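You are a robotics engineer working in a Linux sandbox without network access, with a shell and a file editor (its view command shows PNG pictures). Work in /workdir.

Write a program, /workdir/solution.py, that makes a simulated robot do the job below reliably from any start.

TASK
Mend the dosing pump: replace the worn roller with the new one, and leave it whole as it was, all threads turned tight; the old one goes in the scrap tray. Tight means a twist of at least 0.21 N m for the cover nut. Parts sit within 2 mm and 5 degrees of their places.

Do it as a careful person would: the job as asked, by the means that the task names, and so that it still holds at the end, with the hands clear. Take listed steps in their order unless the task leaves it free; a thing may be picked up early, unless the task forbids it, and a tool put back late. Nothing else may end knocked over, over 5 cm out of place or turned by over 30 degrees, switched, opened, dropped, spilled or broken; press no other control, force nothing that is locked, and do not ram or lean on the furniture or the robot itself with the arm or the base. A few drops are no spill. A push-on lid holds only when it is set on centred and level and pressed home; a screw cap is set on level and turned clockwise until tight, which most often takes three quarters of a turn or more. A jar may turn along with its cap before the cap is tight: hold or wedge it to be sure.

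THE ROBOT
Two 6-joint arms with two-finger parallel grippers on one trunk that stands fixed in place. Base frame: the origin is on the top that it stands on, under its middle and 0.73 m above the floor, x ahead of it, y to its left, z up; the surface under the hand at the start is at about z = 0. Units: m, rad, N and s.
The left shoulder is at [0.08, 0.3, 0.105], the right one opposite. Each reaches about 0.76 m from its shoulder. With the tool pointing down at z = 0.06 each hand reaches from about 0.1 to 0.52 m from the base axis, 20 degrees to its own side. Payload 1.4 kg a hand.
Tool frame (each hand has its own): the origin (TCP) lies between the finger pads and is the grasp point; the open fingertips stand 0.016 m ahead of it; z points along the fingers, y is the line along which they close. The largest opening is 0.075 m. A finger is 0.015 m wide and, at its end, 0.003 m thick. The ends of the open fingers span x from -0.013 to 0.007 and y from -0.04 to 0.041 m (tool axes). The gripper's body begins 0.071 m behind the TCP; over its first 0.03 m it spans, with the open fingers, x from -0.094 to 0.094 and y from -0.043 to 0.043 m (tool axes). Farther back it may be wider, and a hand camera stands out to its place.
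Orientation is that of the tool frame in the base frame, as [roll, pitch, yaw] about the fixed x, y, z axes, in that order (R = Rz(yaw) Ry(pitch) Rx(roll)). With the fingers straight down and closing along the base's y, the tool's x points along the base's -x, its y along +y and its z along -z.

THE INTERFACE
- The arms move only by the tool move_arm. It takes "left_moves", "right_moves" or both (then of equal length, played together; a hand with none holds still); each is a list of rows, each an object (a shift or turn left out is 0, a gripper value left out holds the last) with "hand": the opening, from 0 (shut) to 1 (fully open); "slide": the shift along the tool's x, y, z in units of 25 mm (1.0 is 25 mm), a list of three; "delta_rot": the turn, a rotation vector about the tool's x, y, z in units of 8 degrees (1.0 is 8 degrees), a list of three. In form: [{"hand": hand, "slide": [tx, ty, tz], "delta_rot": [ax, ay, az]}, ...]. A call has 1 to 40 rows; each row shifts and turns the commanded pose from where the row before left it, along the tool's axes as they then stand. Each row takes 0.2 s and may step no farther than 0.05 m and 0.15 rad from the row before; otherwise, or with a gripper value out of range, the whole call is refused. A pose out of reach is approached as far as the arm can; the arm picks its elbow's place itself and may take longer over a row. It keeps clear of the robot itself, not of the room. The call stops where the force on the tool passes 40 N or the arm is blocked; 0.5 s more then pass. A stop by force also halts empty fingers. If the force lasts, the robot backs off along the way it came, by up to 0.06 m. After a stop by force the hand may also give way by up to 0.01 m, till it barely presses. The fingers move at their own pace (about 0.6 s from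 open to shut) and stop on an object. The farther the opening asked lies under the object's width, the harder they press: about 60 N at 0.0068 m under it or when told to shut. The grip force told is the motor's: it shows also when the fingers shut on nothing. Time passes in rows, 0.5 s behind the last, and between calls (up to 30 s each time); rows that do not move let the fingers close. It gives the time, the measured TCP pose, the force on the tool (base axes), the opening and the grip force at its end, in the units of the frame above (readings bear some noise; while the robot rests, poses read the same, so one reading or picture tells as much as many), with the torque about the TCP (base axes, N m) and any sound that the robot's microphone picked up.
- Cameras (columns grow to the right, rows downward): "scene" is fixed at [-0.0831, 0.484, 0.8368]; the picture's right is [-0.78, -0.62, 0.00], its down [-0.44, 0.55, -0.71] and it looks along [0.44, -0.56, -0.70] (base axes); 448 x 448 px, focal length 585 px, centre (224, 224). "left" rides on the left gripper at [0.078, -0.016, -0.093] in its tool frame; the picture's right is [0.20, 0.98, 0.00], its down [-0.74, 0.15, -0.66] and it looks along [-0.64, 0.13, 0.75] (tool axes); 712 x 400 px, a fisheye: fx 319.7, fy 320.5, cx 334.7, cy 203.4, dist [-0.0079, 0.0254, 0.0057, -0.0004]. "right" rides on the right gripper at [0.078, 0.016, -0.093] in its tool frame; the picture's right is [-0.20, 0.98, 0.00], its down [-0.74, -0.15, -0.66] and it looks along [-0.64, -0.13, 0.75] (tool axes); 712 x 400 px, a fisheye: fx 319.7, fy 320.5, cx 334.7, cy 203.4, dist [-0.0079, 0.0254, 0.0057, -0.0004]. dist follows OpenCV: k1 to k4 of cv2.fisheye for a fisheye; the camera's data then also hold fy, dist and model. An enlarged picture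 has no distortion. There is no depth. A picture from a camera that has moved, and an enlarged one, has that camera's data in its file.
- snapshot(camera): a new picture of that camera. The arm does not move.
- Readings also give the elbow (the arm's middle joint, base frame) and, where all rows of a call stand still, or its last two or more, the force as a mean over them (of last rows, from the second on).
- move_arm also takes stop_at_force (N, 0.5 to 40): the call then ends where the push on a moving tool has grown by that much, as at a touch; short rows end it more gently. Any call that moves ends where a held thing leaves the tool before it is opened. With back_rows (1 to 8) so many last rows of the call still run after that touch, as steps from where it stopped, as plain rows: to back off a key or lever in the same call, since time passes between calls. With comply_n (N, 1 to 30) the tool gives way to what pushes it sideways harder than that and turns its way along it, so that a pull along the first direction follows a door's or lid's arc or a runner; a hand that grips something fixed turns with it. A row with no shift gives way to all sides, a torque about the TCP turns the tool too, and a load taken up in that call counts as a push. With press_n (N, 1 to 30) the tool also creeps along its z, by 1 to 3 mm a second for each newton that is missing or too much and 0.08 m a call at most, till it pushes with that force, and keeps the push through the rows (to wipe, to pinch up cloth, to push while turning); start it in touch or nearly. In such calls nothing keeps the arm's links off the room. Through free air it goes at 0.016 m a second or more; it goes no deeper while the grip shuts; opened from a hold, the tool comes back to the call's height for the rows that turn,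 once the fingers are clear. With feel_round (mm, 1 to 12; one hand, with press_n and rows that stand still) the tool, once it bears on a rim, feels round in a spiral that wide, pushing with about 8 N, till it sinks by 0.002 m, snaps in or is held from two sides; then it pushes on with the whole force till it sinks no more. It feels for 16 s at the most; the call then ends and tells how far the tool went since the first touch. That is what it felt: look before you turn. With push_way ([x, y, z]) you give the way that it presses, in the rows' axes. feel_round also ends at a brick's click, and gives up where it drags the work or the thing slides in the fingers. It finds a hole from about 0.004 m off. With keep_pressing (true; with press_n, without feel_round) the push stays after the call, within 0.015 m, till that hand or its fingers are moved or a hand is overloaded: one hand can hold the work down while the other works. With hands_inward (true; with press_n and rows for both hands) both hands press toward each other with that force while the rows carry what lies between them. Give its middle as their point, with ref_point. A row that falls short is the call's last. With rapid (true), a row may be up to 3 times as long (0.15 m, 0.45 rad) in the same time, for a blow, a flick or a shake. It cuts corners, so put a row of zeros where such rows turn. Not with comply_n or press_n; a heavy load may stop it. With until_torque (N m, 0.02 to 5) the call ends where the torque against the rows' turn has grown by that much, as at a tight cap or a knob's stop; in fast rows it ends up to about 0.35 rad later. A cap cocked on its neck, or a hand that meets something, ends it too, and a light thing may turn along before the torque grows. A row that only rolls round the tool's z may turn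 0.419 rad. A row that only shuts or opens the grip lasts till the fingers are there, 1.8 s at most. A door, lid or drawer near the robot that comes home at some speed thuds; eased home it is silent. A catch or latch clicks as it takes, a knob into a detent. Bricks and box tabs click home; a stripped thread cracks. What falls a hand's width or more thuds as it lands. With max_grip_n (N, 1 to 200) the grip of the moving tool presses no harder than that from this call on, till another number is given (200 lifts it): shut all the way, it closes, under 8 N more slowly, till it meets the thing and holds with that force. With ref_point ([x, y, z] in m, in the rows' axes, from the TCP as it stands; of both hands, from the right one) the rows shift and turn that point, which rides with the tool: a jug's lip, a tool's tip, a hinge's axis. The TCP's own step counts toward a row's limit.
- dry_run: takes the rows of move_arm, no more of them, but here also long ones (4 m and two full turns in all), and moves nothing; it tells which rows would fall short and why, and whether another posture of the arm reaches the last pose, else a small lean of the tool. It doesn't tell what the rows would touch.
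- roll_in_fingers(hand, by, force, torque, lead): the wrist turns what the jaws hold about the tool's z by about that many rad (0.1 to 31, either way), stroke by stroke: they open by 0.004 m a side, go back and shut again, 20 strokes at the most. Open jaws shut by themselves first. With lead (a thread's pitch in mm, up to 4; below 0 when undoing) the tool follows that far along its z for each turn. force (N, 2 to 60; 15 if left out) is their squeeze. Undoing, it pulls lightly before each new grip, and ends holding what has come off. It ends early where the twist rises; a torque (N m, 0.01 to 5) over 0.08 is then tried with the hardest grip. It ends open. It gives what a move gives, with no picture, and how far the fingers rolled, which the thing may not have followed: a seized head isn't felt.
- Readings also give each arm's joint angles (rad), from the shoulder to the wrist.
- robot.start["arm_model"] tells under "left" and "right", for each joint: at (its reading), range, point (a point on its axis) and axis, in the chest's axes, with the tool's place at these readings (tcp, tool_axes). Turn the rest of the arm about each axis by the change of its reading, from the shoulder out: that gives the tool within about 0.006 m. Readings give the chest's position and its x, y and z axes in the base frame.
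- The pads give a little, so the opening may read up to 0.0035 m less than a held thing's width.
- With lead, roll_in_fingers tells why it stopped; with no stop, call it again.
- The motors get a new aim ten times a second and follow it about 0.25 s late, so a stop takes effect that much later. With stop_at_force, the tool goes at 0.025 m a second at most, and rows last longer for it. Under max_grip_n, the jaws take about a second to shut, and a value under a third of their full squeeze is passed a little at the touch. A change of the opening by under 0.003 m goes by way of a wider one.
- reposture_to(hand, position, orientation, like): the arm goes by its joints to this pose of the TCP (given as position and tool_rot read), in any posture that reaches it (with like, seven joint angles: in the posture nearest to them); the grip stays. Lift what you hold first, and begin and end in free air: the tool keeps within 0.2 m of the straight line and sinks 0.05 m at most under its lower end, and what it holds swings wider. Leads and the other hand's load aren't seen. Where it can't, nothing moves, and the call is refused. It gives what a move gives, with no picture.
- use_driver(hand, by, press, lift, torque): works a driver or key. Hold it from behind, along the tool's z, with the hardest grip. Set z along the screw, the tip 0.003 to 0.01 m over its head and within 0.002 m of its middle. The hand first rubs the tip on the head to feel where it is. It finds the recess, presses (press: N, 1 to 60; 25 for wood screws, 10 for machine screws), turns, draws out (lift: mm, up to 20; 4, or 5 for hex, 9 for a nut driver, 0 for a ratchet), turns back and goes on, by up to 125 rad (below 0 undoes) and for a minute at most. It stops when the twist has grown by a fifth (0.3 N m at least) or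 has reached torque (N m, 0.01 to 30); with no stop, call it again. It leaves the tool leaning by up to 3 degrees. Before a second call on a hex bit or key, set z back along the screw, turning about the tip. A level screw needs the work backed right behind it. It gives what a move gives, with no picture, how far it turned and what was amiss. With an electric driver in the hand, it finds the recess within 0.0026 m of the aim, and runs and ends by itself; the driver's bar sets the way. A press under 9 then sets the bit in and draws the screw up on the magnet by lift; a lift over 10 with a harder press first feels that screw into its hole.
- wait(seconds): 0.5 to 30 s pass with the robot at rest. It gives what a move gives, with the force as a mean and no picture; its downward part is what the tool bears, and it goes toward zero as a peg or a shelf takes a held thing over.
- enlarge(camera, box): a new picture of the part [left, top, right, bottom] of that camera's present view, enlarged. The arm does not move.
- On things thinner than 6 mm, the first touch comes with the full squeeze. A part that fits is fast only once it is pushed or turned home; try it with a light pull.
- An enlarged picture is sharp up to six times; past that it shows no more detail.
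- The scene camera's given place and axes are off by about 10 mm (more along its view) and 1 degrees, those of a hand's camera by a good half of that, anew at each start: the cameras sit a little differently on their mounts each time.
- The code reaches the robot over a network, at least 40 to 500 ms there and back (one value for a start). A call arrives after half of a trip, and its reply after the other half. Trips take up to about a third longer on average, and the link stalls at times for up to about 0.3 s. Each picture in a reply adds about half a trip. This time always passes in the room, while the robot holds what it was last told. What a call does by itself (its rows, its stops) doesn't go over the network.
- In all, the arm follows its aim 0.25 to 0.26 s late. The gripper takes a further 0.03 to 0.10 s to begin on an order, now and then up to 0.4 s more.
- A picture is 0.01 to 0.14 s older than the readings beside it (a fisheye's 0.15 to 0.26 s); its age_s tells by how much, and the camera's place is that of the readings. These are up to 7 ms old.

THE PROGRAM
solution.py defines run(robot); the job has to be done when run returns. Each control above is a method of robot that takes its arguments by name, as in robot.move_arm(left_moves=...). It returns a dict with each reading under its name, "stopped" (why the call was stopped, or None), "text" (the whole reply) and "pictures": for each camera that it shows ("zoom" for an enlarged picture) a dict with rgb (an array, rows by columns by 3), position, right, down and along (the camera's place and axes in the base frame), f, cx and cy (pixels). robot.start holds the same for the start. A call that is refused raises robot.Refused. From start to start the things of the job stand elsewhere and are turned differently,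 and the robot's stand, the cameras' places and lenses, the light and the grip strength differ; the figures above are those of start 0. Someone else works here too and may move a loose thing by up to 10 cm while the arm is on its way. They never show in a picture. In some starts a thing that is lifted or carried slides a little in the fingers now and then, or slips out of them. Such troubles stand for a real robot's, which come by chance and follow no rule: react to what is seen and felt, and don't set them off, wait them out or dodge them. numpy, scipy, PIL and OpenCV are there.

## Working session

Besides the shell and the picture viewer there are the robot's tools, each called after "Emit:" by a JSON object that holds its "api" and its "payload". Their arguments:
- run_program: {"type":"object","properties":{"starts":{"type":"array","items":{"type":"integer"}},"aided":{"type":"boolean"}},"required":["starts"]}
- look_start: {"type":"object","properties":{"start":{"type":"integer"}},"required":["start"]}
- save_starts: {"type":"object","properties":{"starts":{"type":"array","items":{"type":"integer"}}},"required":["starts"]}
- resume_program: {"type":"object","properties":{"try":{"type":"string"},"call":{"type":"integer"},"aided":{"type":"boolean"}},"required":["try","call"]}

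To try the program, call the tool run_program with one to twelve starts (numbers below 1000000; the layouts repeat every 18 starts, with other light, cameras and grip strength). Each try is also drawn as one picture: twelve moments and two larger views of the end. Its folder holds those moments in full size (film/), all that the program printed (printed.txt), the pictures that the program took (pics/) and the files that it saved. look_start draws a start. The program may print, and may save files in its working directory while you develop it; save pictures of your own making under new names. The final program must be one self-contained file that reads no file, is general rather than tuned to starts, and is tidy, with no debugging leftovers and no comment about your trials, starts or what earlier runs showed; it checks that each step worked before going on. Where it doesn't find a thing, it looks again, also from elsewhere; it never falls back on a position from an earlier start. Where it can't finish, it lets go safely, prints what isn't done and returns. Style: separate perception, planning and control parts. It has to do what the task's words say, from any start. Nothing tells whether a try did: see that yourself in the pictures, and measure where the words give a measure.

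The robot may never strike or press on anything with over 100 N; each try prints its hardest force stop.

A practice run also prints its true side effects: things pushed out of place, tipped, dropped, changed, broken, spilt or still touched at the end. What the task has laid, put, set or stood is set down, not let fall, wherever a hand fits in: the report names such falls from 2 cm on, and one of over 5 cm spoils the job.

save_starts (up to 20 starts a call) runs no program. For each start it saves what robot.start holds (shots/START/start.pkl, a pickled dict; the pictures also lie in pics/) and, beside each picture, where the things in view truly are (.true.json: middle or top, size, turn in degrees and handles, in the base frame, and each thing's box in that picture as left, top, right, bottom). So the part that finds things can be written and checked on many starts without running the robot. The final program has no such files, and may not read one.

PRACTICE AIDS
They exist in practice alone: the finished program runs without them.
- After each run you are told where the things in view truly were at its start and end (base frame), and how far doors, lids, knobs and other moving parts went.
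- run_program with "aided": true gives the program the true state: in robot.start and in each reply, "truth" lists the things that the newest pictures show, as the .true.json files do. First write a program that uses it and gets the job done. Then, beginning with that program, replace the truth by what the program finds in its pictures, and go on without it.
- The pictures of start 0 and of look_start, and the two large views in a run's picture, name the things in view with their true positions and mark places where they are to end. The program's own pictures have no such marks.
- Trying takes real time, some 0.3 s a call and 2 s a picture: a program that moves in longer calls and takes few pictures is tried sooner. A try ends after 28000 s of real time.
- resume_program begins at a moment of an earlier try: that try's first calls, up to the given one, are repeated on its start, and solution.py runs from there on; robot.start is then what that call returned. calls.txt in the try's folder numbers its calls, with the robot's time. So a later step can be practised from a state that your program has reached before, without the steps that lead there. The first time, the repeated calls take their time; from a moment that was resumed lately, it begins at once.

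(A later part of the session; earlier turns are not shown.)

View /workdir/dev/a.png

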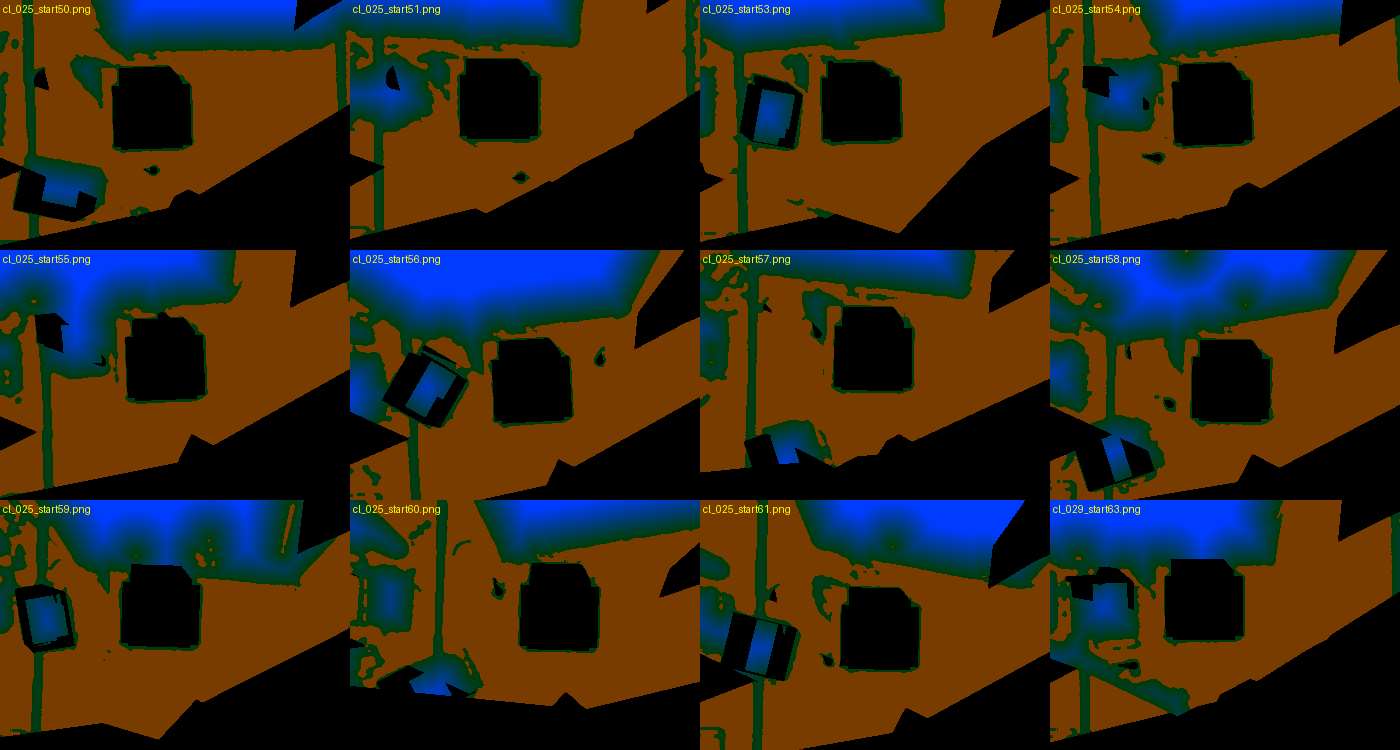

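```bash
cd /workdir/dev; wc -l src/*; cat src/60_plan.py
```

```text
   87 src/10_geom.py
   51 src/20_chain.py
  154 src/30_shapes.py
  205 src/35_models.py
  182 src/40_vision.py
  108 src/45_calib.py
  266 src/50_detect.py
  236 src/60_plan.py
  145 src/70_arm.py
  271 src/80_skills.py
  155 src/90_job.py
 1860 total


# ======================================================================================
# Planning
# ======================================================================================

POST_CLEARANCE = 0.007


class Setback(Exception):
    """A step did not go as planned. The beliefs are up to date, so it can be tried again."""


def hand_axes(heading, pitch):
    """The fingers point down and, by the pitch, along the heading; the camera is behind them."""
    return rot(Z * heading) @ rot(-Y * pitch) @ np.diag([-1.0, 1, -1])


def grasp_pose(kind, foot, heading, pitch):
    """The tool's pose for gripping a thing that stands at `foot`."""
    axes = hand_axes(heading, pitch)
    tips = (np.array([(FINGER_NEAR, 0, FINGER_TIP), (FINGER_FAR, 0, FINGER_TIP)]) - PAD) @ axes[2]
    return frame(foot + Z * (kind.grip - tips.min()) - axes @ PAD, axes)


def placing_pose(hold, foot, heading):
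    """The tool's pose that makes its load stand upright at `foot`."""
    up = hold[:3, 2]
    side = unit(Y - up * up[1])
    axes = rot(Z * heading) @ np.array([np.cross(side, up), side, up])
    return frame(foot - axes @ hold[:3, 3], axes)


def surface_points(kind):
    return np.vstack([solid.rim(solid.radius, height)[0] for solid in round_solids(kind)
                      for height in np.linspace(solid.bottom, solid.top, 4)])


class Planner:
    """Chooses poses and routes that the arm reaches and that keep the hand and its load off the things."""

    MARGIN = 0.012
    ELBOW_ROOM, HAND_ROOM = 0.058, 0.1  # beside and behind the shoulder, where the camera does not look

    def __init__(self, arm, bench):
        self.arm, self.bench, self.calibration = arm, bench, arm.calibration

    @property
    def shoulder(self):
        return apply(self.calibration.base, self.arm.chain.points[0]) * [1, 1, 0]

    def azimuth(self, point):
        away = point - self.shoulder
        return np.arctan2(away[1], away[0])

    def joints(self, tool):
        seed, azimuth = self.arm.chain.home.copy(), self.azimuth(tool[:3, 3])
        seed[[0, 5]] = azimuth, wrap(azimuth - yaw_of(tool))
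        q = self.calibration.joints_for(tool, seed, 0.02)
        if q is None:
            return None
        shoulder, _, elbow, *_ = self.arm.chain.links(q)[0]
        return q if max(self.arm.chain.outward(elbow), shoulder[0] - elbow[0]) < self.ELBOW_ROOM else None

    def cloud(self, opening):
        """Points on the hand and its load, in the tool's frame."""
        load = self.bench.load
        return np.vstack([hand_points(opening)] + ([apply(self.bench.hold, surface_points(load.kind))] if load else []))

    @staticmethod
    def room(tools, cloud, bodies):
        """For each pose of the tool, the least distance from the cloud to the bodies."""
        points = np.array([apply(tool, cloud) for tool in tools])
        low, distance = points[..., 2] < 0.16, np.ones(points.shape[:2])
        if bodies:
            distance[low] = Body(bodies).distance(points[low])
        return distance.min(1)

    def climb(self, tool, height, cloud):
        """Joint angles that lift the cloud's lowest point to a height, leaning the hand outward only where need be."""
        across, lowest = rot(Z * self.azimuth(tool[:3, 3])) @ -Y, apply(tool, cloud)[:, 2].min()
        leaning = [frame(tool[:3, 3], rot(across * lean) @ tool[:3, :3]) for lean in np.radians(np.arange(0, 31, 5))]
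        stops = []
        for floor in np.arange(height, lowest + 0.002, -0.02)[::-1]:
            while (q := self.joints(raised(leaning[0], floor - apply(leaning[0], cloud)[:, 2].min()))) is None:
                leaning.pop(0)
                if not leaning:
                    return None
            stops.append(q)
        return stops

    def between(self, stops):
        """Joint angles, one for each row, from stop to stop."""
        path = []
        for here, there in zip(stops, stops[1:]):
            length = np.linalg.norm(self.arm.chain.tool(there)[:3, 3] - self.arm.chain.tool(here)[:3, 3])
            count = int(max(length / 0.025, np.abs(there - here).max() / 0.11)) + 1
            path += [*np.linspace(here, there, count + 1)[1:]]
        return path

    def route(self, goal, opening):
        """The lowest way to the goal that keeps clear of the things, or None."""
        start, end = self.arm.tool, self.joints(goal)
        if end is None:
            return None
        cloud, bodies = self.cloud(max(opening, self.arm.gap)), self.bench.bodies(self.bench.load)
        ends = self.room([start, goal], cloud, bodies)
        for height in [0.0] * bool(apart(start, goal) < 0.03) + [0.07, 0.105, 0.14, 0.165]:
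            up, down = self.climb(start, height, cloud), self.climb(goal, height, cloud)
            if up is None or down is None:
                continue
            # The arm trails its command, so it waits at the corners.
            path = self.between([self.arm.q, *up, *up[-1:] * 2, *down[-1:] * 2, *down[::-1], end])
            tools = [self.calibration.tool(q) for q in path]
            gone = np.array([[apart(tool, pose) for pose in (start, goal)] for tool in tools])
            need = np.minimum((np.minimum(ends, 0.005) - 0.003 + 0.3 * gone).min(1), self.MARGIN)
            if (self.room(tools, cloud, bodies) >= need).all():
                return path
        return None

    def choose(self, options, gaps, hover=0.0, target=None, up=Z):
        """The cheapest of the (cost, pose) options, counting a tight fit as a cost, and the way to above it.

        The way ends `hover` above the pose, or higher if the fingers have little room there.
        """
        options = [(cost, pose) for cost, pose in options if self.joints(pose) is not None]
        if not options:
            raise Setback("the place is out of reach")
        cloud, bodies = np.vstack([hand_points(gap) for gap in gaps]), self.bench.bodies(target)
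        rooms = np.array([self.room([raised(pose, hover * k, up) for k in (0, 0.4, 1)], cloud, bodies).min()
                          for _, pose in options])
        palms = np.array([apply(pose, cloud[cloud[:, 2] < -0.05]) for _, pose in options])
        outward = self.arm.chain.outward(apply(inv(self.calibration.base), palms)).max(1)
        costs = ([cost for cost, _ in options] + 1000 * np.maximum(0.008 - rooms, 0)
                 + 200 * np.maximum(0.02 - self.bench.ground.headroom(palms).min(1), 0)
                 + 200 * np.maximum(outward - self.HAND_ROOM, 0))
        for k in np.argsort(costs):
            pose = options[k][1]
            if rooms[k] < 0.001 or apply(pose, cloud)[:, 2].min() < 0.001:
                continue
            stops = [raised(pose, hover + extra, up) for extra in np.arange(0, 0.04, 0.005)]
            path = self.route(stops[np.argmax(self.room(stops, cloud, bodies) > 0.007)], max(gaps))
            if path and self.arm.reaches(path + [self.joints(raised(pose, -0.005 * bool(hover)))]):
                return pose, path
        raise Setback("there is no clear way for the hand")

    def headings(self, point, anchor, step):
        """Headings for the hand at a point that lie a whole number of steps from the anchor, with their costs."""
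        azimuth = self.azimuth(point)
        turns = wrap(anchor - azimuth + np.arange(0, 2 * np.pi - 1e-6, step or np.pi / 12))
        return [(4 * abs(turn), azimuth + turn) for turn in turns if abs(turn) < 2.0]

    def grasp(self, thing, pitches):
        """A pose for gripping a thing, and the way to above it."""
        kind, foot = thing.kind, thing.pose[:3, 3]
        top = max(kind.post if thing.seated else 0.0, foot[2] + kind.height)
        hover = max(top + 0.008 - foot[2] - kind.grip, 0.0 if thing.seated else 0.03)
        lean = thing.pose @ inv(levelled(thing.pose))
        # In line with a pin, the fingers stand between the disc's pins, or on either side of the shaft.
        options = [(cost + 2 * rank, lean @ grasp_pose(kind, foot, heading, np.radians(pitch)))
                   for rank, pitch in enumerate([*pitches, 10, 40, 0, -10, -20] if thing.askew else pitches)
                   for cost, heading in self.headings(foot, yaw_of(thing.pose), kind.period / 2)]
        if thing.seated:
            options = [(cost, pose) for cost, pose in options
                       if self.joints(raised(pose, kind.post + POST_CLEARANCE - foot[2])) is not None]
        return self.choose(options, kind.gaps, hover, thing, thing.pose[:3, 2])

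    def stroke(self):
        """The pitch and the headings, in the order that undoes it, for the longest stroke round the nut."""
        seat = self.bench.nut.seat[:3, 3]
        for half, pitch in product(np.radians([100, 80, 60, 40]), np.radians([0, 5, 10, 15])):
            headings = self.azimuth(seat) + np.linspace(-half, half, int(half / 0.06))
            poses = [grasp_pose(NUT, seat + 0.011 * Z, heading, pitch) for heading in headings]
            if all(self.joints(pose) is not None for pose in [*poses, raised(poses[0], 0.01), raised(poses[-1], 0.01)]):
                return pitch, headings
        raise Setback("the nut is out of reach")

    def placing(self, places, hover):
        """A pose that stands the load at one of the (cost, pose) places, and the way to above it."""
        kind, hold = self.bench.load.kind, self.bench.hold
        turn, options = yaw_of(placing_pose(hold, np.zeros(3), 0.0) @ hold), []
        for cost, place in places:
            anchor = yaw_of(place) - turn
            options += [(cost + extra + 3 * (kind is COVER and abs(wrap(heading - anchor)) > 0.01),
                         placing_pose(hold, place[:3, 3], heading))
                        for extra, heading in self.headings(place[:3, 3], anchor, kind.period)]
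        return self.choose(options, kind.gaps, hover, self.bench.load)

    def parking_places(self):
        """Clear places for the load on the table, handy for the arm and away from the other things."""
        kind, points = self.bench.load.kind, TABLE[::5, ::5].reshape(-1, 3)
        reach = np.linalg.norm(points - self.shoulder, axis=1)
        bodies = Body(self.bench.bodies(self.bench.load))
        gap = np.min([bodies.distance(points + Z * height) for height in (0.002, 0.015)], axis=0) - kind.radius
        clear = on_table(self.bench.ground.clearance(), points) - kind.radius
        costs = (20 * np.linalg.norm(points - self.bench.pump[:3, 3], axis=1) + 150 * np.maximum(0.06 - gap, 0)
                 + 150 * np.maximum(0.04 - clear, 0) + 150 * np.maximum(np.abs(reach - 0.3) - 0.05, 0)
                 + 150 * np.maximum(self.arm.chain.outward(points) + 0.02, 0))
        costs[(gap < 0.015) | (clear < 0.008)] = np.inf
        places, turn = [], yaw_of(self.arm.tool @ self.bench.hold) - yaw_of(self.arm.tool)
        for k in np.argsort(costs):
            if len(places) == 5 or costs[k] == np.inf:
                break
            if all(np.linalg.norm(points[k] - other[:3, 3]) > 0.035 for _, other in places):
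                places.append((costs[k], level(points[k], self.azimuth(points[k]) + turn)))
        return places

    def tray_places(self):
        """Places on the tray's floor, the middle first."""
        return [(0.8 * (abs(x) + abs(y)), self.bench.tray.pose @ frame((0.015 * x, 0.025 * y, TRAY_FLOOR)))
                for x in (-1, 0, 1) for y in (-1, 0, 1)]

    def pump_views(self):
        """Poses that show the pump from different sides."""
        middle = self.bench.pump[:3, 3]
        for turn, pitch, back, height in ((0, 20, 0.1, 0.18), (-55, 20, 0.08, 0.17), (35, 18, 0.08, 0.17), (0, 15, 0.04, 0.16)):
            heading = self.azimuth(middle) + np.radians(turn)
            yield frame(middle + Z * height - back * rot(Z * heading) @ X, hand_axes(heading, np.radians(pitch)))

    def standby(self, azimuth):
        """A pose high over the table, near the shoulder."""
        return frame(self.shoulder + rot(Z * azimuth) @ (0.23, 0, 0.17), hand_axes(azimuth, 0.3))

    def resting(self):
        return self.choose([(azimuth, self.standby(azimuth)) for azimuth in (0.0, 0.2, 0.4)], [self.arm.gap])[1]

    def overlook(self, points, interest):
        """The way to a pose high over the table that shows the most of the points of interest from near by."""
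        options, bodies = [], self.bench.bodies(self.bench.load)
        for reach, azimuth, spin in product((0.22, 0.28, 0.34), np.radians([-10, 15, 40, 65]), np.radians([-70, 0, 70])):
            pose = frame(self.shoulder + rot(Z * azimuth) @ (reach, 0, 0.185),
                         hand_axes(azimuth, np.radians(18)) @ rot(-Z * spin))
            camera = self.arm.camera_at(pose)
            nearness = np.minimum(0.25 / np.linalg.norm(points - camera.eye, axis=1), 1) ** 2
            options.append((-100 * (interest * nearness)[camera.shows(points, bodies)].sum() / interest.sum(), pose))
        return self.choose(options, [max(self.arm.opening, self.arm.gap)], target=self.bench.load)[1]
```

```bash
cd /workdir/dev; cat src/90_job.py
```

```text
# ======================================================================================
# The job
# ======================================================================================


class Repair:
    """The steps of the repair. Each can be begun again after a setback."""

    TRIES, SEATED = 6, 0.003

    def __init__(self, robot):
        self.arm, self.bench = Arm(robot, "right"), Bench()
        self.hand = Hand(self.arm, self.bench)
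        self.eyes, self.planner = self.hand.eyes, self.hand.planner

    def find_pump(self):
        hand, arm = self.hand, self.arm
        arm.follow([self.planner.standby(0.0)])
        fingers_seen = self.eyes.see_fingers()
        for view in hand.views(np.array([0.3, -0.1, 0.0]), 0.06, 0.12):
            if self.eyes.find_pump(view):
                hand.take_in(view)
                break
        else:
            raise Setback("the pump was not found")
        if not (fingers_seen or self.eyes.see_fingers()):
            raise Setback("the hand's camera does not show the fingers")

    def survey(self):
        hand, bench = self.hand, self.bench
        for pose in self.planner.pump_views():
            path = self.planner.route(pose, self.arm.opening)
            if path:
                hand.travel(path)
                hand.take_in(self.eyes.look())
        hand.search(bench.roller)
        hand.search(bench.tray)

    def park(self, thing):
        """Puts the load down on a clear part of the table."""
        hand = self.hand
        hand.pick_up(thing)
        hand.set_down(hand.go_over(self.planner.parking_places(), 0.03))

    def take_off_nut(self):
        if self.bench.nut.seated:
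            self.hand.unscrew()
        self.take_off(self.bench.nut)

    def take_off(self, thing):
        self.hand.search(thing)
        if thing.seated or thing.askew or self.bench.load is thing:
            self.park(thing)
            self.hand.search(thing)
        if thing.seated or thing.askew:
            raise Setback(f"the {thing.kind.name} is still on its post")

    def study(self, see, what):
        """Looks into the pump from one side after another till `see` has what it needs."""
        for pose in reversed(list(self.planner.pump_views())):
            path = self.planner.route(pose, self.arm.opening)
            if path:
                self.hand.travel(path)
                view = self.eyes.look(apply(self.bench.pump, 0.07 * Z), 0.075)
                if self.eyes.see_pump(view) and see(view):
                    return
        raise Setback(f"{what} could not be made out")

    def take_off_disc(self):
        if self.bench.rotor is None:
            self.study(self.eyes.see_rotor, "the rotor's pins")
        self.take_off(self.bench.disc)

    def see_tray(self):
        tray = self.bench.tray
        tray.forget()
        if not self.eyes.find(self.eyes.look(), tray):
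            self.hand.search(tray)

    def scrap_worn_roller(self):
        hand, worn, tray = self.hand, self.bench.worn, self.bench.tray
        if worn.seat is None:
            self.study(self.eyes.see_rollers, "the worn roller")
        hand.pick_up(worn)
        hand.search(tray)
        hand.go_over(self.planner.tray_places(), 0.07)
        self.see_tray()
        hand.set_down(hand.go_over(self.planner.tray_places(), 0.035))
        hand.rise()
        self.see_tray()
        place = worn.last_place if worn.pose is None else worn.pose[:3, 3]
        if (np.abs(apply(inv(tray.pose), place)[:2]) > TRAY_HALF - WORN_ROLLER.radius).any():
            raise Setback("the worn roller is not in the scrap tray")

    def put_on(self, thing):
        hand = self.hand
        hand.search(thing)
        if not thing.seated or thing.lift > thing.kind.rest + self.SEATED:
            hand.pick_up(thing)
            hand.fit()
        if thing.lift > thing.kind.rest + self.SEATED:
            raise Setback(f"the {thing.kind.name} is not down on its seat")

    def tighten_nut(self):
        nut = self.bench.nut
        self.put_on(nut)
        twist = self.hand.screw()
        nut.pose = nut.seat
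        if not self.eyes.see_seated(nut):
            raise Setback("the nut is not seen on the cover")
        if nut.lift > self.SEATED:
            self.hand.unscrew()
            raise Setback("the nut came tight before it was down")
        print(f"The cover nut is down and held a twist of {twist:.2f} N m.")

    def withdraw(self):
        """Sets down what the hand still holds, and takes the hand clear of the pump."""
        if self.bench.load:
            self.park(self.bench.load)
        self.hand.travel(self.planner.resting())

    def attempt(self, step):
        for tries in range(self.TRIES):
            try:
                if tries > 1 and self.bench.load:
                    self.park(self.bench.load)
                step()
                return True
            except (Setback, self.arm.robot.Refused, np.linalg.LinAlgError) as setback:
                print(f"Setback: {setback}.")
                self.hand.rise()
        return False

    def carry_out(self):
        bench = self.bench
        steps = [("find the pump", self.find_pump),
                 ("find the new roller and the scrap tray", self.survey),
                 ("take off the cover nut", self.take_off_nut),
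                 ("take off the cover", lambda: self.take_off(bench.cover)),
                 ("take off the rotor disc", self.take_off_disc),
                 ("put the worn roller in the scrap tray", self.scrap_worn_roller),
                 ("put on the new roller", lambda: self.put_on(bench.roller)),
                 ("put back the rotor disc", lambda: self.put_on(bench.disc)),
                 ("put back the cover", lambda: self.put_on(bench.cover)),
                 ("put back and tighten the cover nut", self.tighten_nut)]
        while steps and self.attempt(steps[0][1]):
            steps.pop(0)
        undone = [name for name, _ in steps] + ["take the hand clear"] * (not self.attempt(self.withdraw))
        print("Not done: " + "; ".join(undone) + "." if undone else "The pump is mended.")


def run(robot):
    Repair(robot).carry_out()
```

```bash
cd /workdir/dev; cat src/80_skills.py
```

```text
class Hand:
    """The skills of the working hand. Each looks before it touches, and checks what came of it."""

    TWIST = 0.45  # N m as read, of which up to 0.15 is the wrist's friction

    def __init__(self, arm, bench):
        self.arm, self.bench, self.eyes, self.planner = arm, bench, Eyes(arm, bench), Planner(arm, bench)

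    # ----- moving

    def check(self):
        arm, load = self.arm, self.bench.load
        if load and arm.gap < load.kind.width - 0.006:
            self.let_go().forget()
            arm.ease_off()
            arm.set_opening(load.kind.gaps[1])
            raise Setback(f"the {load.kind.name} slipped out of the fingers")
        if arm.stopped:
            raise Setback(f"the arm stopped: {arm.stopped}")

    def travel(self, path):
        self.arm.move(path)
        self.check()

    def glide(self, *poses, free=True):
        self.arm.follow(poses, 0.006, free)
        self.check()

    def settle(self, pose, point=PAD, within=0.001):
        trim, miss = self.arm.trim, self.arm.settle(pose, point, within)
        self.check()
        if miss > 0.004:
            self.arm.trim = trim
            raise Setback("something holds the hand off its place")

    @property
    def load_pose(self):
        return self.arm.tool @ self.bench.hold

    def let_go(self):
        """Notes that the load is no longer in the hand."""
        load, self.bench.load = self.bench.load, None
        load.pose = levelled(self.load_pose)
        return load

    def rise(self):
        """Goes straight up, clear of the things; a part that is still on its post stays there."""
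        arm, load = self.arm, self.bench.load
        if load and load.seated:
            arm.ease_off()
            self.bench.load = None
            arm.set_opening(load.kind.gaps[1])
        over_pump = self.bench.pump is not None and apart(arm.tool, self.bench.pump) < 0.06
        stops = self.planner.climb(arm.tool, SHAFT_TOP + 0.01 if over_pump else 0.07, self.planner.cloud(arm.gap))
        if stops:
            arm.move(self.planner.between([arm.q, *stops]), free=False)

    # ----- looking round

    def views(self, place, height, width):
        """Pictures from one overlook after another, the surroundings of a place first."""
        points = TABLE[::8, ::8].reshape(-1, 3)
        interest = np.exp(-(np.linalg.norm((points - place)[:, :2], axis=1) / width) ** 2) + 1e-3
        points = points + height * Z
        if not self.bench.load:
            self.arm.opening = Arm.FULL_OPENING
        for _ in range(8):
            self.travel(self.planner.overlook(points, interest))
            view = self.eyes.look()
            yield view
            interest[view.shows(points, self.bench.bodies())] *= 0.1

    def take_in(self, view):
        """Learns all that a wide view tells of the pump, the table and the things that are missing."""
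        self.eyes.see_pump(view)
        for thing in self.bench.things:
            if thing.pose is None and thing is not self.bench.load and (thing.seat is not None or thing is not self.bench.worn):
                if thing.last_place is None or not self.eyes.find_on_post(view, thing):
                    self.eyes.find(view, thing)
        self.eyes.see_ground(view)

    def search(self, thing):
        if thing.pose is not None:
            return
        place = self.bench.pump[:3, 3] if thing.last_place is None else thing.last_place
        for count, view in enumerate(self.views(place, thing.kind.patch[0], 0.2 if thing.last_place is None else 0.1)):
            self.take_in(view)
            if thing.pose is not None:
                return
            if count == 4:
                thing.missed_at.clear()
        raise Setback(f"the {thing.kind.name} was not found")

    # ----- taking

    def reach_for(self, thing, pitches):
        """Brings the open fingers round a thing, measuring it afresh from above and from between them."""
        self.search(thing)
        pose, path = self.planner.grasp(thing, pitches)
        self.arm.opening = thing.kind.gaps[1]
        self.travel(path)
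        hover = (self.arm.tool - pose)[:3, 3] @ thing.pose[:3, 2]
        for height in (hover, 0.0):
            before = thing.pose
            if not self.eyes.see_again(thing) or apart(before, thing.pose) > 0.015:
                raise Setback(f"the {thing.kind.name} is not where it was")
            pose = thing.pose @ inv(before) @ pose
            self.settle(raised(pose, height, thing.pose[:3, 2]), within=0.0025 if height else 0.001)
            if height:
                self.glide(pose)

    def shut(self, thing):
        arm, kind = self.arm, thing.kind
        arm.set_opening(0.0)
        if not -0.005 < arm.gap - kind.width < 0.002:
            arm.set_opening(max(arm.gap, kind.gaps[1]))
            thing.forget()
            raise Setback(f"the fingers missed the {kind.name}")
        self.bench.load, self.bench.hold = thing, inv(arm.tool) @ thing.pose
        self.bench.hold[1, 3] = 0.0

    def lift(self):
        """Draws the load straight up, clear of its post or the table."""
        load = self.bench.load
        height = load.kind.post + POST_CLEARANCE if load.seated else load.pose[2, 3] + 0.025
        load.seated = False
        self.glide(raised(self.arm.tool, height - self.load_pose[2, 3]), free=False)
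        if load.askew:
            self.rise()
            self.check()
        self.measure_load()

    def measure_load(self, near_pump=False):
        kind = self.bench.load.kind
        middle = apply(self.load_pose, Z * kind.height / 2)
        view = self.eyes.look(middle - 0.015 * Z * near_pump, kind.radius + (0.045 if near_pump else 0.025))
        if near_pump:
            self.eyes.see_pump(view)
        return self.eyes.see_load(view)

    def pick_up(self, thing):
        if self.bench.load is not thing:
            self.reach_for(thing, thing.kind.pitches)
            self.shut(thing)
            self.lift()

    # ----- putting

    def press(self, pose, depth):
        """Aims the load `depth` below a pose; tells how far above that pose it has come to rest."""
        self.glide(raised(pose, -depth) @ inv(self.bench.hold), free=False)
        return self.load_pose[2, 3] - pose[2, 3]

    def release(self, top):
        """Eases off, opens, and lifts the fingertips over this height."""
        arm = self.arm
        arm.ease_off()
        load = self.let_go()
        arm.set_opening(load.kind.gaps[1])
        self.glide(raised(arm.tool, top + 0.008 - load.pose[2, 3] - load.kind.grip))

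    def go_over(self, places, hover):
        """Carries the load to above one of the places; gives the pose that it is to have there."""
        pose, path = self.planner.placing(places, hover)
        self.travel(path)
        return levelled(pose @ self.bench.hold)

    def set_down(self, place):
        """Lowers the load till it stands, lets go, and looks at it."""
        load = self.bench.load
        self.measure_load()
        self.glide(raised(place, 0.008) @ inv(self.bench.hold))
        for depth in (0.004, 0.008, 0.012):
            if self.press(place, depth) > 0.0025 - depth:
                break
        self.release(place[2, 3] + load.kind.height + 0.015)
        load.pose = frame(np.r_[load.pose[:2, 3], place[2, 3]], load.pose[:3, :3])
        return self.eyes.see_again(load)

    def line_up(self, pose, within):
        """Looks at the load and the pump together, and works the load onto a pose."""
        self.measure_load(near_pump=True)
        self.settle(pose @ inv(self.bench.hold), self.bench.hold[:3, 3], within)

    def thread_on(self):
        """Lowers the load over its post, ledge by ledge, feeling round where it catches; gives its pose at the seat."""
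        kind = self.bench.load.kind
        seat = self.go_over([(0, self.bench.load.seat)], kind.post + POST_CLEARANCE - kind.seat)
        self.line_up(raised(seat, self.load_pose[2, 3] - kind.seat), 0.0015)
        for ledge in kind.ledges:
            for shift in (*circle(0.0, 2), *circle(0.0018, 6)[[0, 3, 1, 4, 2, 5]]):
                aim = frame(shift + Z * (ledge - kind.seat)) @ seat
                self.glide(raised(aim, 0.004) @ inv(self.bench.hold), free=ledge == kind.post)
                self.line_up(raised(aim, 0.003), 0.001)
                if self.press(aim, 0.008) < -0.004:
                    seat = frame(shift) @ seat
                    break
            else:
                raise Setback(f"the {kind.name} does not go on")
        return seat

    def fit(self):
        """Lowers the load as far down its post as it goes by itself, lets go, and looks at it."""
        load = self.bench.load
        pose = raised(self.thread_on(), load.kind.rest)
        self.press(pose, 0.004)
        self.release(load.kind.post)
        load.pose, load.seated = level(load.seat[:3, 3] + load.kind.rest * Z, yaw_of(pose)), True
        if not self.eyes.see_seated(load):
            raise Setback(f"the {load.kind.name} is not seen on its post")

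    # ----- the nut

    def swing(self, pitch, headings, bias=0.0, free=True):
        """Turns the hand round the nut through the headings, aimed `bias` above its grip."""
        foot = self.bench.nut.pose[:3, 3] + bias * Z
        return self.arm.follow([grasp_pose(NUT, foot, heading, pitch) for heading in headings], free=free)

    def regrip(self, pitch, headings):
        """Opens, swings back through the headings, and shuts on the nut."""
        nut = self.bench.nut
        if self.bench.load:
            self.bench.load = None
            self.swing(pitch, headings[:1], free=False)
            self.arm.set_opening(NUT.gaps[1])
        self.swing(pitch, headings[1:])
        self.check()
        self.settle(grasp_pose(NUT, nut.pose[:3, 3], headings[-1], pitch), within=0.0015)
        self.shut(nut)

    def strokes(self, way):
        """Grips the nut for one stroke after another, and gives each stroke's pitch and headings."""
        nut = self.bench.nut
        pitch, headings = self.planner.stroke()
        headings = headings[::way]
        self.reach_for(nut, [np.degrees(pitch)])
        for _ in range(int(2.5 * THREAD_LENGTH / THREAD_LEAD * 2 * np.pi / np.ptp(headings))):
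            now = np.abs(wrap(headings - yaw_of(self.arm.tool))).argmin()
            self.regrip(pitch, np.r_[yaw_of(self.arm.tool), headings[now::-1]])
            height = nut.lift + way * THREAD_LEAD * np.ptp(headings) / (2 * np.pi)
            nut.pose = raised(nut.seat, np.clip(height, 0.0, THREAD_LENGTH))
            yield pitch, headings

    def unscrew(self):
        """Undoes the nut stroke by stroke, pulling lightly, till it comes up with the hand."""
        for pitch, headings in self.strokes(1):
            self.swing(pitch, headings, 0.0025, free=False)
            self.check()
            before = self.arm.tool[2, 3]
            self.swing(pitch, headings[-1:], 0.009, free=False)
            self.check()
            if self.arm.tool[2, 3] - before > 0.0035:
                return self.lift()
        raise Setback("the nut does not come off")

    def screw(self):
        """Turns the nut down in short steps till it stays tight under a steady twist; gives that twist."""
        arm = self.arm
        for pitch, headings in self.strokes(-1):
            ahead, snug = headings[1:], True
            while len(ahead):
                step, ahead = np.split(ahead, [1 if snug else 3])
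                self.swing(pitch, step, -0.001, free=False)
                self.check()
                snug = arm.torque[2] > 0.45 * self.TWIST
                if snug and (twist := arm.steady_torque()[2]) > self.TWIST:
                    self.release(NUT.seat + NUT.height)
                    return twist
        raise Setback("the nut does not come tight")
```

```bash
cd /workdir/dev; cat src/50_detect.py
```

```text
def bare_table(view, bodies):
    """The cells of the table that the view shows, and those that look bare: smooth, grey and lit like most."""
    shown = view.shows(TABLE.reshape(-1, 3), bodies).reshape(TABLE.shape[:2])
    pixels = view.project(TABLE)
    gaps = ndimage.map_coordinates(view.edge_gaps().min(0), [pixels[..., 1], pixels[..., 0]], order=0)
    colour = np.log(view.sample(pixels) + 6)
    grey = shown & (gaps > 2) & (np.ptp(colour, axis=2) < 0.3) & (colour.max(2) < np.log(250))
    near = grey & (view.depth(TABLE) < 0.45)
    if not near.any():
        return shown, near
    change = colour - np.median(colour[near], axis=0)
    return shown, grey & (np.ptp(change, axis=2) < 0.11) & (np.abs(change.mean(2) + 0.25) < 0.58)


def standout(view, kind, feet):
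    """How clearly the kind's coloured ring shows, if the thing stands at each of these places."""
    middle = feet + Z * kind.patch[0]
    inner, outer = (np.sort([view.tone(middle + spoke, kind.tint) for spoke in circle(share * kind.patch[1], 12)], axis=0)
                    for share in (0.72, 1.45))
    # Much else is white, so a white ring has to show its dark bore as well.
    return inner[2] - (np.maximum(outer[4], view.tone(middle, WHITE)) if kind.tint == WHITE else outer[4])


def patches(view, kind, floor, bodies=()):
    """The places on this floor at which the kind's colours show; the clearest first."""
    feet = TABLE + Z * floor
    response = ndimage.uniform_filter(standout(view, kind, feet), round(kind.patch[1] / GRID_STEP / 4))
    peaks = (response == ndimage.maximum_filter(response, round(2 * kind.patch[1] / GRID_STEP))) & (response > kind.contrast)
    found = feet[peaks][np.argsort(-response[peaks])]
    return found[view.shows(found + Z * kind.patch[0], bodies)]


def sum_under(values, mask):
    return cv2.filter2D(values, -1, 1.0 * mask, borderType=cv2.BORDER_CONSTANT)


def red_tray(view, bodies):
    """The pose at which the tray's floor and rim best match what is red in the view, or None."""
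    layers = []
    for height in (0.002, TRAY_RIM - 0.002):
        points = TABLE + Z * height
        shown = view.shows(points.reshape(-1, 3), bodies).reshape(TABLE.shape[:2])
        red = ndimage.binary_closing(shown & (view.tone(points, RED) > TRAY.contrast), np.ones((3, 3)), iterations=4)
        layers.append((2.0 * red - 1) * shown)
    evidence, cells = np.min(layers, axis=0), np.stack(np.mgrid[-44:45, -44:45], -1) * GRID_STEP
    best, pose = 0.48, None
    for yaw in np.radians(np.arange(0, 180, 4)):
        beyond = (np.abs(cells @ rot(Z * yaw)[:2, :2]) - TRAY_HALF).max(2)
        inside, round_it = beyond < 0, (beyond > 0.005) & (beyond < 0.02)
        match = (sum_under(evidence, inside) - sum_under(np.maximum(evidence, 0), round_it)) / inside.sum()
        if match.max() > best:
            best, pose = match.max(), level(TABLE.reshape(-1, 3)[match.argmax()], yaw)
    return pose


def best_fit(fits, least=0.55):
    """The best of the fits, if it is good enough."""
    return max((fit for fit in fits if fit and fit.score >= least), key=lambda fit: fit.score, default=None)


class Eyes:
    """Turns the hand camera's pictures into beliefs about the bench and the arm."""

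    def __init__(self, arm, bench):
        self.arm, self.bench, self.calibration = arm, bench, arm.calibration

    def look(self, point=None, radius=0.1):
        view = self.arm.picture(point, radius)
        self.place_load(view)
        return view

    def tool_in(self, view):
        return view.pose @ inv(self.calibration.mount)

    def place_load(self, view):
        if self.bench.load:
            self.bench.load.pose = self.tool_in(view) @ self.bench.hold

    def see_fingers(self):
        """Learns how the camera sits on the hand."""
        calibration = self.calibration
        view = self.look(apply(self.arm.tool, [0, 0, -0.005]), 0.055)
        view.riders, fingers = [], Body(finger_solids(self.arm.gap), self.arm.tool)
        matrix = np.kron(np.eye(2), fingers.pose[:3, :3]) @ carry_over(calibration.mount[:3, 3], np.zeros(3))
        spread = matrix @ calibration.spread[calibration.MOUNT, calibration.MOUNT] @ matrix.T
        fit = best_fit([align(view, fingers, spread, solid=False)], 0.7)
        if fit:
            calibration.learn_fingers(view, fit)
        return bool(fit)

    def find_pump(self, view):
        """Looks for the closed pump under a red nut. The housing tells it from a drawing."""
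        bench = self.bench
        head = HEAD + [Body(round_solids(kind), frame(Z * kind.seat)) for kind in (DISC, COVER, NUT)]
        for top in patches(view, NUT, NUT.seat)[:10] + Z * NUT.height:
            ray, foot = unit(top - view.eye), top * [1, 1, 0]
            depth, shift = np.r_[0.02 * ray, 0, 0, 0], carry_over(top, foot)
            spreads = [shift @ (spread_of(0.004, (tilt, tilt, 0)) + np.outer(depth, depth)) @ shift.T for tilt in (2.5, 3.3, 4, 5)]
            rough = best_fit([align(view, Body(head, frame(foot)), spread) for spread in spreads], 0.5)
            if rough is None:
                continue
            shift = carry_over(apply(rough.pose, 0.08 * Z), rough.pose[:3, 3])
            spread = shift @ spread_of(0.002, (1.5, 1.5, 6)) @ shift.T
            fit = best_fit(align(view, Body(HOUSING + head, rough.pose @ level((0, 0, 0), yaw)), spread)
                           for yaw in np.radians(np.arange(-75, 91, 15)))
            if fit and fit.count > 150:
                bench.pump = level(fit.pose[:3, 3] * [1, 1, 0], yaw_of(fit.pose))
                for thing in (bench.disc, bench.cover, bench.nut):
                    bench.seat(thing)
                self.calibration.learn_fixed(view, fit, bench.pump)
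                return True
        return False

    def see_pump(self, view, without=None):
        """Corrects the arm's calibration, and the view's pose, by the pump."""
        bench = self.bench
        spread = self.calibration.view_spread(view.joints, bench.pump[:3, 3])
        covering = bench.loose_bodies() + ([without.body] if without else [])
        fit = best_fit([align(view, bench.pump_body(without), spread, covering)], 0.5)
        if fit is None or fit.count < 60:
            return False
        self.calibration.learn_fixed(view, fit, bench.pump)
        self.place_load(view)
        return True

    def see_rotor(self, view):
        """Finds how the rotor stands, by the ends of its pins in the disc."""
        bench = self.bench
        rotor = PINS + [Body(DISC.solids, frame(Z * DISC.seat))]
        spread = spread_of(0.0005, (0.2, 0.2, 6))
        fit = best_fit(align(view, Body(rotor, bench.pump @ level((0, 0, 0), yaw)), spread, [Body(HEAD, bench.pump)])
                       for yaw in np.radians(np.arange(0, 120, 15)))
        if fit:
            bench.rotor = yaw_of(inv(bench.pump) @ fit.pose)
            bench.seat(bench.disc, yaw=bench.rotor)
        return bool(fit)

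    def see_rollers(self, view):
        """Tells the brown, worn roller from the two sound ones."""
        bench = self.bench
        places = [rot(Z * bench.rotor)[:2, :2] @ at for at in PIN_PLACES]
        tones = []
        for at in places:
            top = apply(bench.pump, Ring(0.006, 0, at).rim(0.006, ROLLER.seat + ROLLER.height)[0])
            top = top[view.shows(top, [Body(HEAD, bench.pump), Body(PINS, bench.pump @ level((0, 0, 0), bench.rotor))])]
            if len(top) < 4:
                return False
            tones.append(np.median(view.tone(top, BROWN)))
        *sound, worn = np.argsort(tones)
        if tones[worn] - tones[sound[-1]] < WORN_ROLLER.contrast:
            return False
        bench.sound_rollers = [Body(ROLLER.solids, frame((*places[k], ROLLER.seat))) for k in sound]
        bench.seat(bench.worn, places[worn], bench.rotor)
        bench.roller.seat = bench.worn.seat
        return True

    def fit_thing(self, view, thing, pose, shift, turn, lift=0.0005):
        tilt = 100 * shift + 0.25
        spread = self.calibration.view_spread(view.joints, pose[:3, 3]) + spread_of((shift, shift, lift), (tilt, tilt, turn))
        fit = align(view, Body(thing.kind.solids, pose), spread, self.bench.bodies(thing))
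        return fit if fit and fit.count >= 20 else None

    def see_ground(self, view):
        shown, bare = bare_table(view, self.bench.bodies())
        self.bench.ground.shown += shown
        self.bench.ground.looked_bare += bare

    def fit_loose(self, view, thing, pose, shift, turn, plain=1.0):
        """Fits a thing on the table near a pose. Its colours have to bear out a score below `plain`."""
        fit = self.fit_thing(view, thing, pose, shift, turn * bool(thing.kind.period))
        if fit and (fit.score > plain or standout(view, thing.kind, fit.pose[None, :3, 3])[0] > thing.kind.contrast):
            return fit
        return None

    def find(self, view, thing):
        """Looks in this view for a thing that stands free on the bare table."""
        kind, bodies = thing.kind, self.bench.bodies(thing)
        if kind is TRAY:
            thing.pose = red_tray(view, bodies)
            return thing.pose is not None
        shown, bare = bare_table(view, bodies)
        surround = np.vstack([circle(kind.radius + gap, 24) for gap in (0.006, 0.012, 0.02)])
        feet, candidates = [], patches(view, kind, 0.0, bodies)
        for foot in candidates:
            around = foot + surround
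            around = around[on_table(shown, around) & ~Body(kind.solids, frame(foot)).hides(around, view.eye)]
            if (on_table(bare, around).sum() > 0.4 * len(around) + 3
                    and (np.linalg.norm(candidates - foot, axis=1) < 0.03).sum() < 3
                    and Body(bodies).distance(foot[None] + 0.002 * Z)[0] > kind.radius - 0.004
                    and all(np.linalg.norm(foot - place) > 0.012 for place in thing.missed_at)):
                feet.append(foot)
        fit = best_fit(self.fit_loose(view, thing, level(foot, yaw), 0.3 * kind.patch[1], 7)
                       for foot in feet[:4] for yaw in kind.yaws)
        if fit:
            thing.pose, thing.seated = levelled(fit.pose), False
        return bool(fit)

    def fit_askew(self, view, thing, pose):
        """Fits a thing whose lean is known only roughly."""
        shift = carry_over(apply(pose, Z * thing.kind.patch[0]), pose[:3, 3])
        spread = self.calibration.view_spread(view.joints, pose[:3, 3]) + shift @ spread_of(0.003, (4, 4, 0)) @ shift.T
        fit = align(view, Body(thing.kind.solids, pose), spread, self.bench.bodies(thing))
        return fit if fit and fit.count >= 40 else None

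    def find_hanging(self, view):
        """Looks in this view for the cover hanging askew on the shaft, where something as dark as its knob shows."""
        cover, poses = self.bench.cover, self.bench.pump @ HANGING
        knobs = poses[:, :3, 3] + COVER.patch[0] * poses[:, :3, 2]
        darkness = standout(view, COVER, knobs - COVER.patch[0] * Z) * view.shows(knobs)
        fit = best_fit((self.fit_askew(view, cover, poses[k]) for k in np.argsort(-darkness)[:8]), 0.68)
        if fit:
            cover.pose = fit.pose
        return bool(fit)

    def find_on_post(self, view, thing):
        """Looks in this view for a part that has dropped back over its post."""
        kind = thing.kind
        if thing.seat is None or np.linalg.norm((thing.last_place - thing.seat[:3, 3])[:2]) > 0.08:
            return False
        fit = best_fit((self.fit_thing(view, thing, raised(thing.seat, height - kind.seat) @ level((0, 0, 0), yaw),
                                       0.0005, 7 * bool(kind.period), 0.004)
                        for height in (kind.seat, *kind.ledges[1:]) for yaw in kind.yaws), 0.65)
        if fit:
            thing.pose, thing.seated = level(np.r_[thing.seat[:2, 3], fit.pose[2, 3]], yaw_of(fit.pose)), True
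        return bool(fit) or (kind is COVER and self.find_hanging(view))

    def see_again(self, thing):
        """Measures a thing from close by, unless it is hidden; forgets it if it has gone."""
        if thing.seated:
            return self.see_seated(thing)
        view = self.look(apply(thing.pose, Z * thing.kind.patch[0]), 0.045 + thing.kind.patch[1])
        if len(outline(view, thing.body, self.bench.bodies(thing))[0]) < 35:
            return True
        fit = best_fit([self.fit_askew(view, thing, thing.pose)] if thing.askew else
                       [self.fit_loose(view, thing, thing.pose, shift, 4, 0.7) for shift in (0.002, 0.005)])
        if fit:
            thing.pose = fit.pose if thing.askew else levelled(fit.pose)
        else:
            thing.missed_at.append(thing.pose[:3, 3])
            thing.forget()
        return bool(fit)

    def see_seated(self, thing):
        """Measures how high a part sits on its post; forgets it if it is not there."""
        view = self.look(apply(self.bench.pump, 0.075 * Z), 0.075)
        self.see_pump(view, thing)
        fit = best_fit([self.fit_thing(view, thing, thing.pose, 0.0005, 1.5 * bool(thing.kind.period), 0.003)], 0.45)
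        if fit:
            thing.pose = raised(thing.pose, max(fit.pose[2, 3], thing.kind.seat) - thing.pose[2, 3])
        else:
            thing.forget()
        return bool(fit)

    def see_load(self, view):
        """Measures how the fingers hold their load: they centre it, but it can slide and swing between them."""
        bench, tool = self.bench, self.tool_in(view)
        load = bench.load
        shift = carry_over(apply(tool, PAD), load.pose[:3, 3])
        spread = shift @ spread_of((0.003, 0.0004, 0.003), (0.8, 4, 0.8), tool[:3, :3]) @ shift.T
        spread += spread_of(0, (0, 0, 4 * bool(load.kind.period)), load.pose[:3, :3])
        fit = best_fit([align(view, load.body, spread, bench.bodies(load))], 0.45)
        if fit:
            load.pose, bench.hold = fit.pose, inv(tool) @ fit.pose
        return bool(fit)
```

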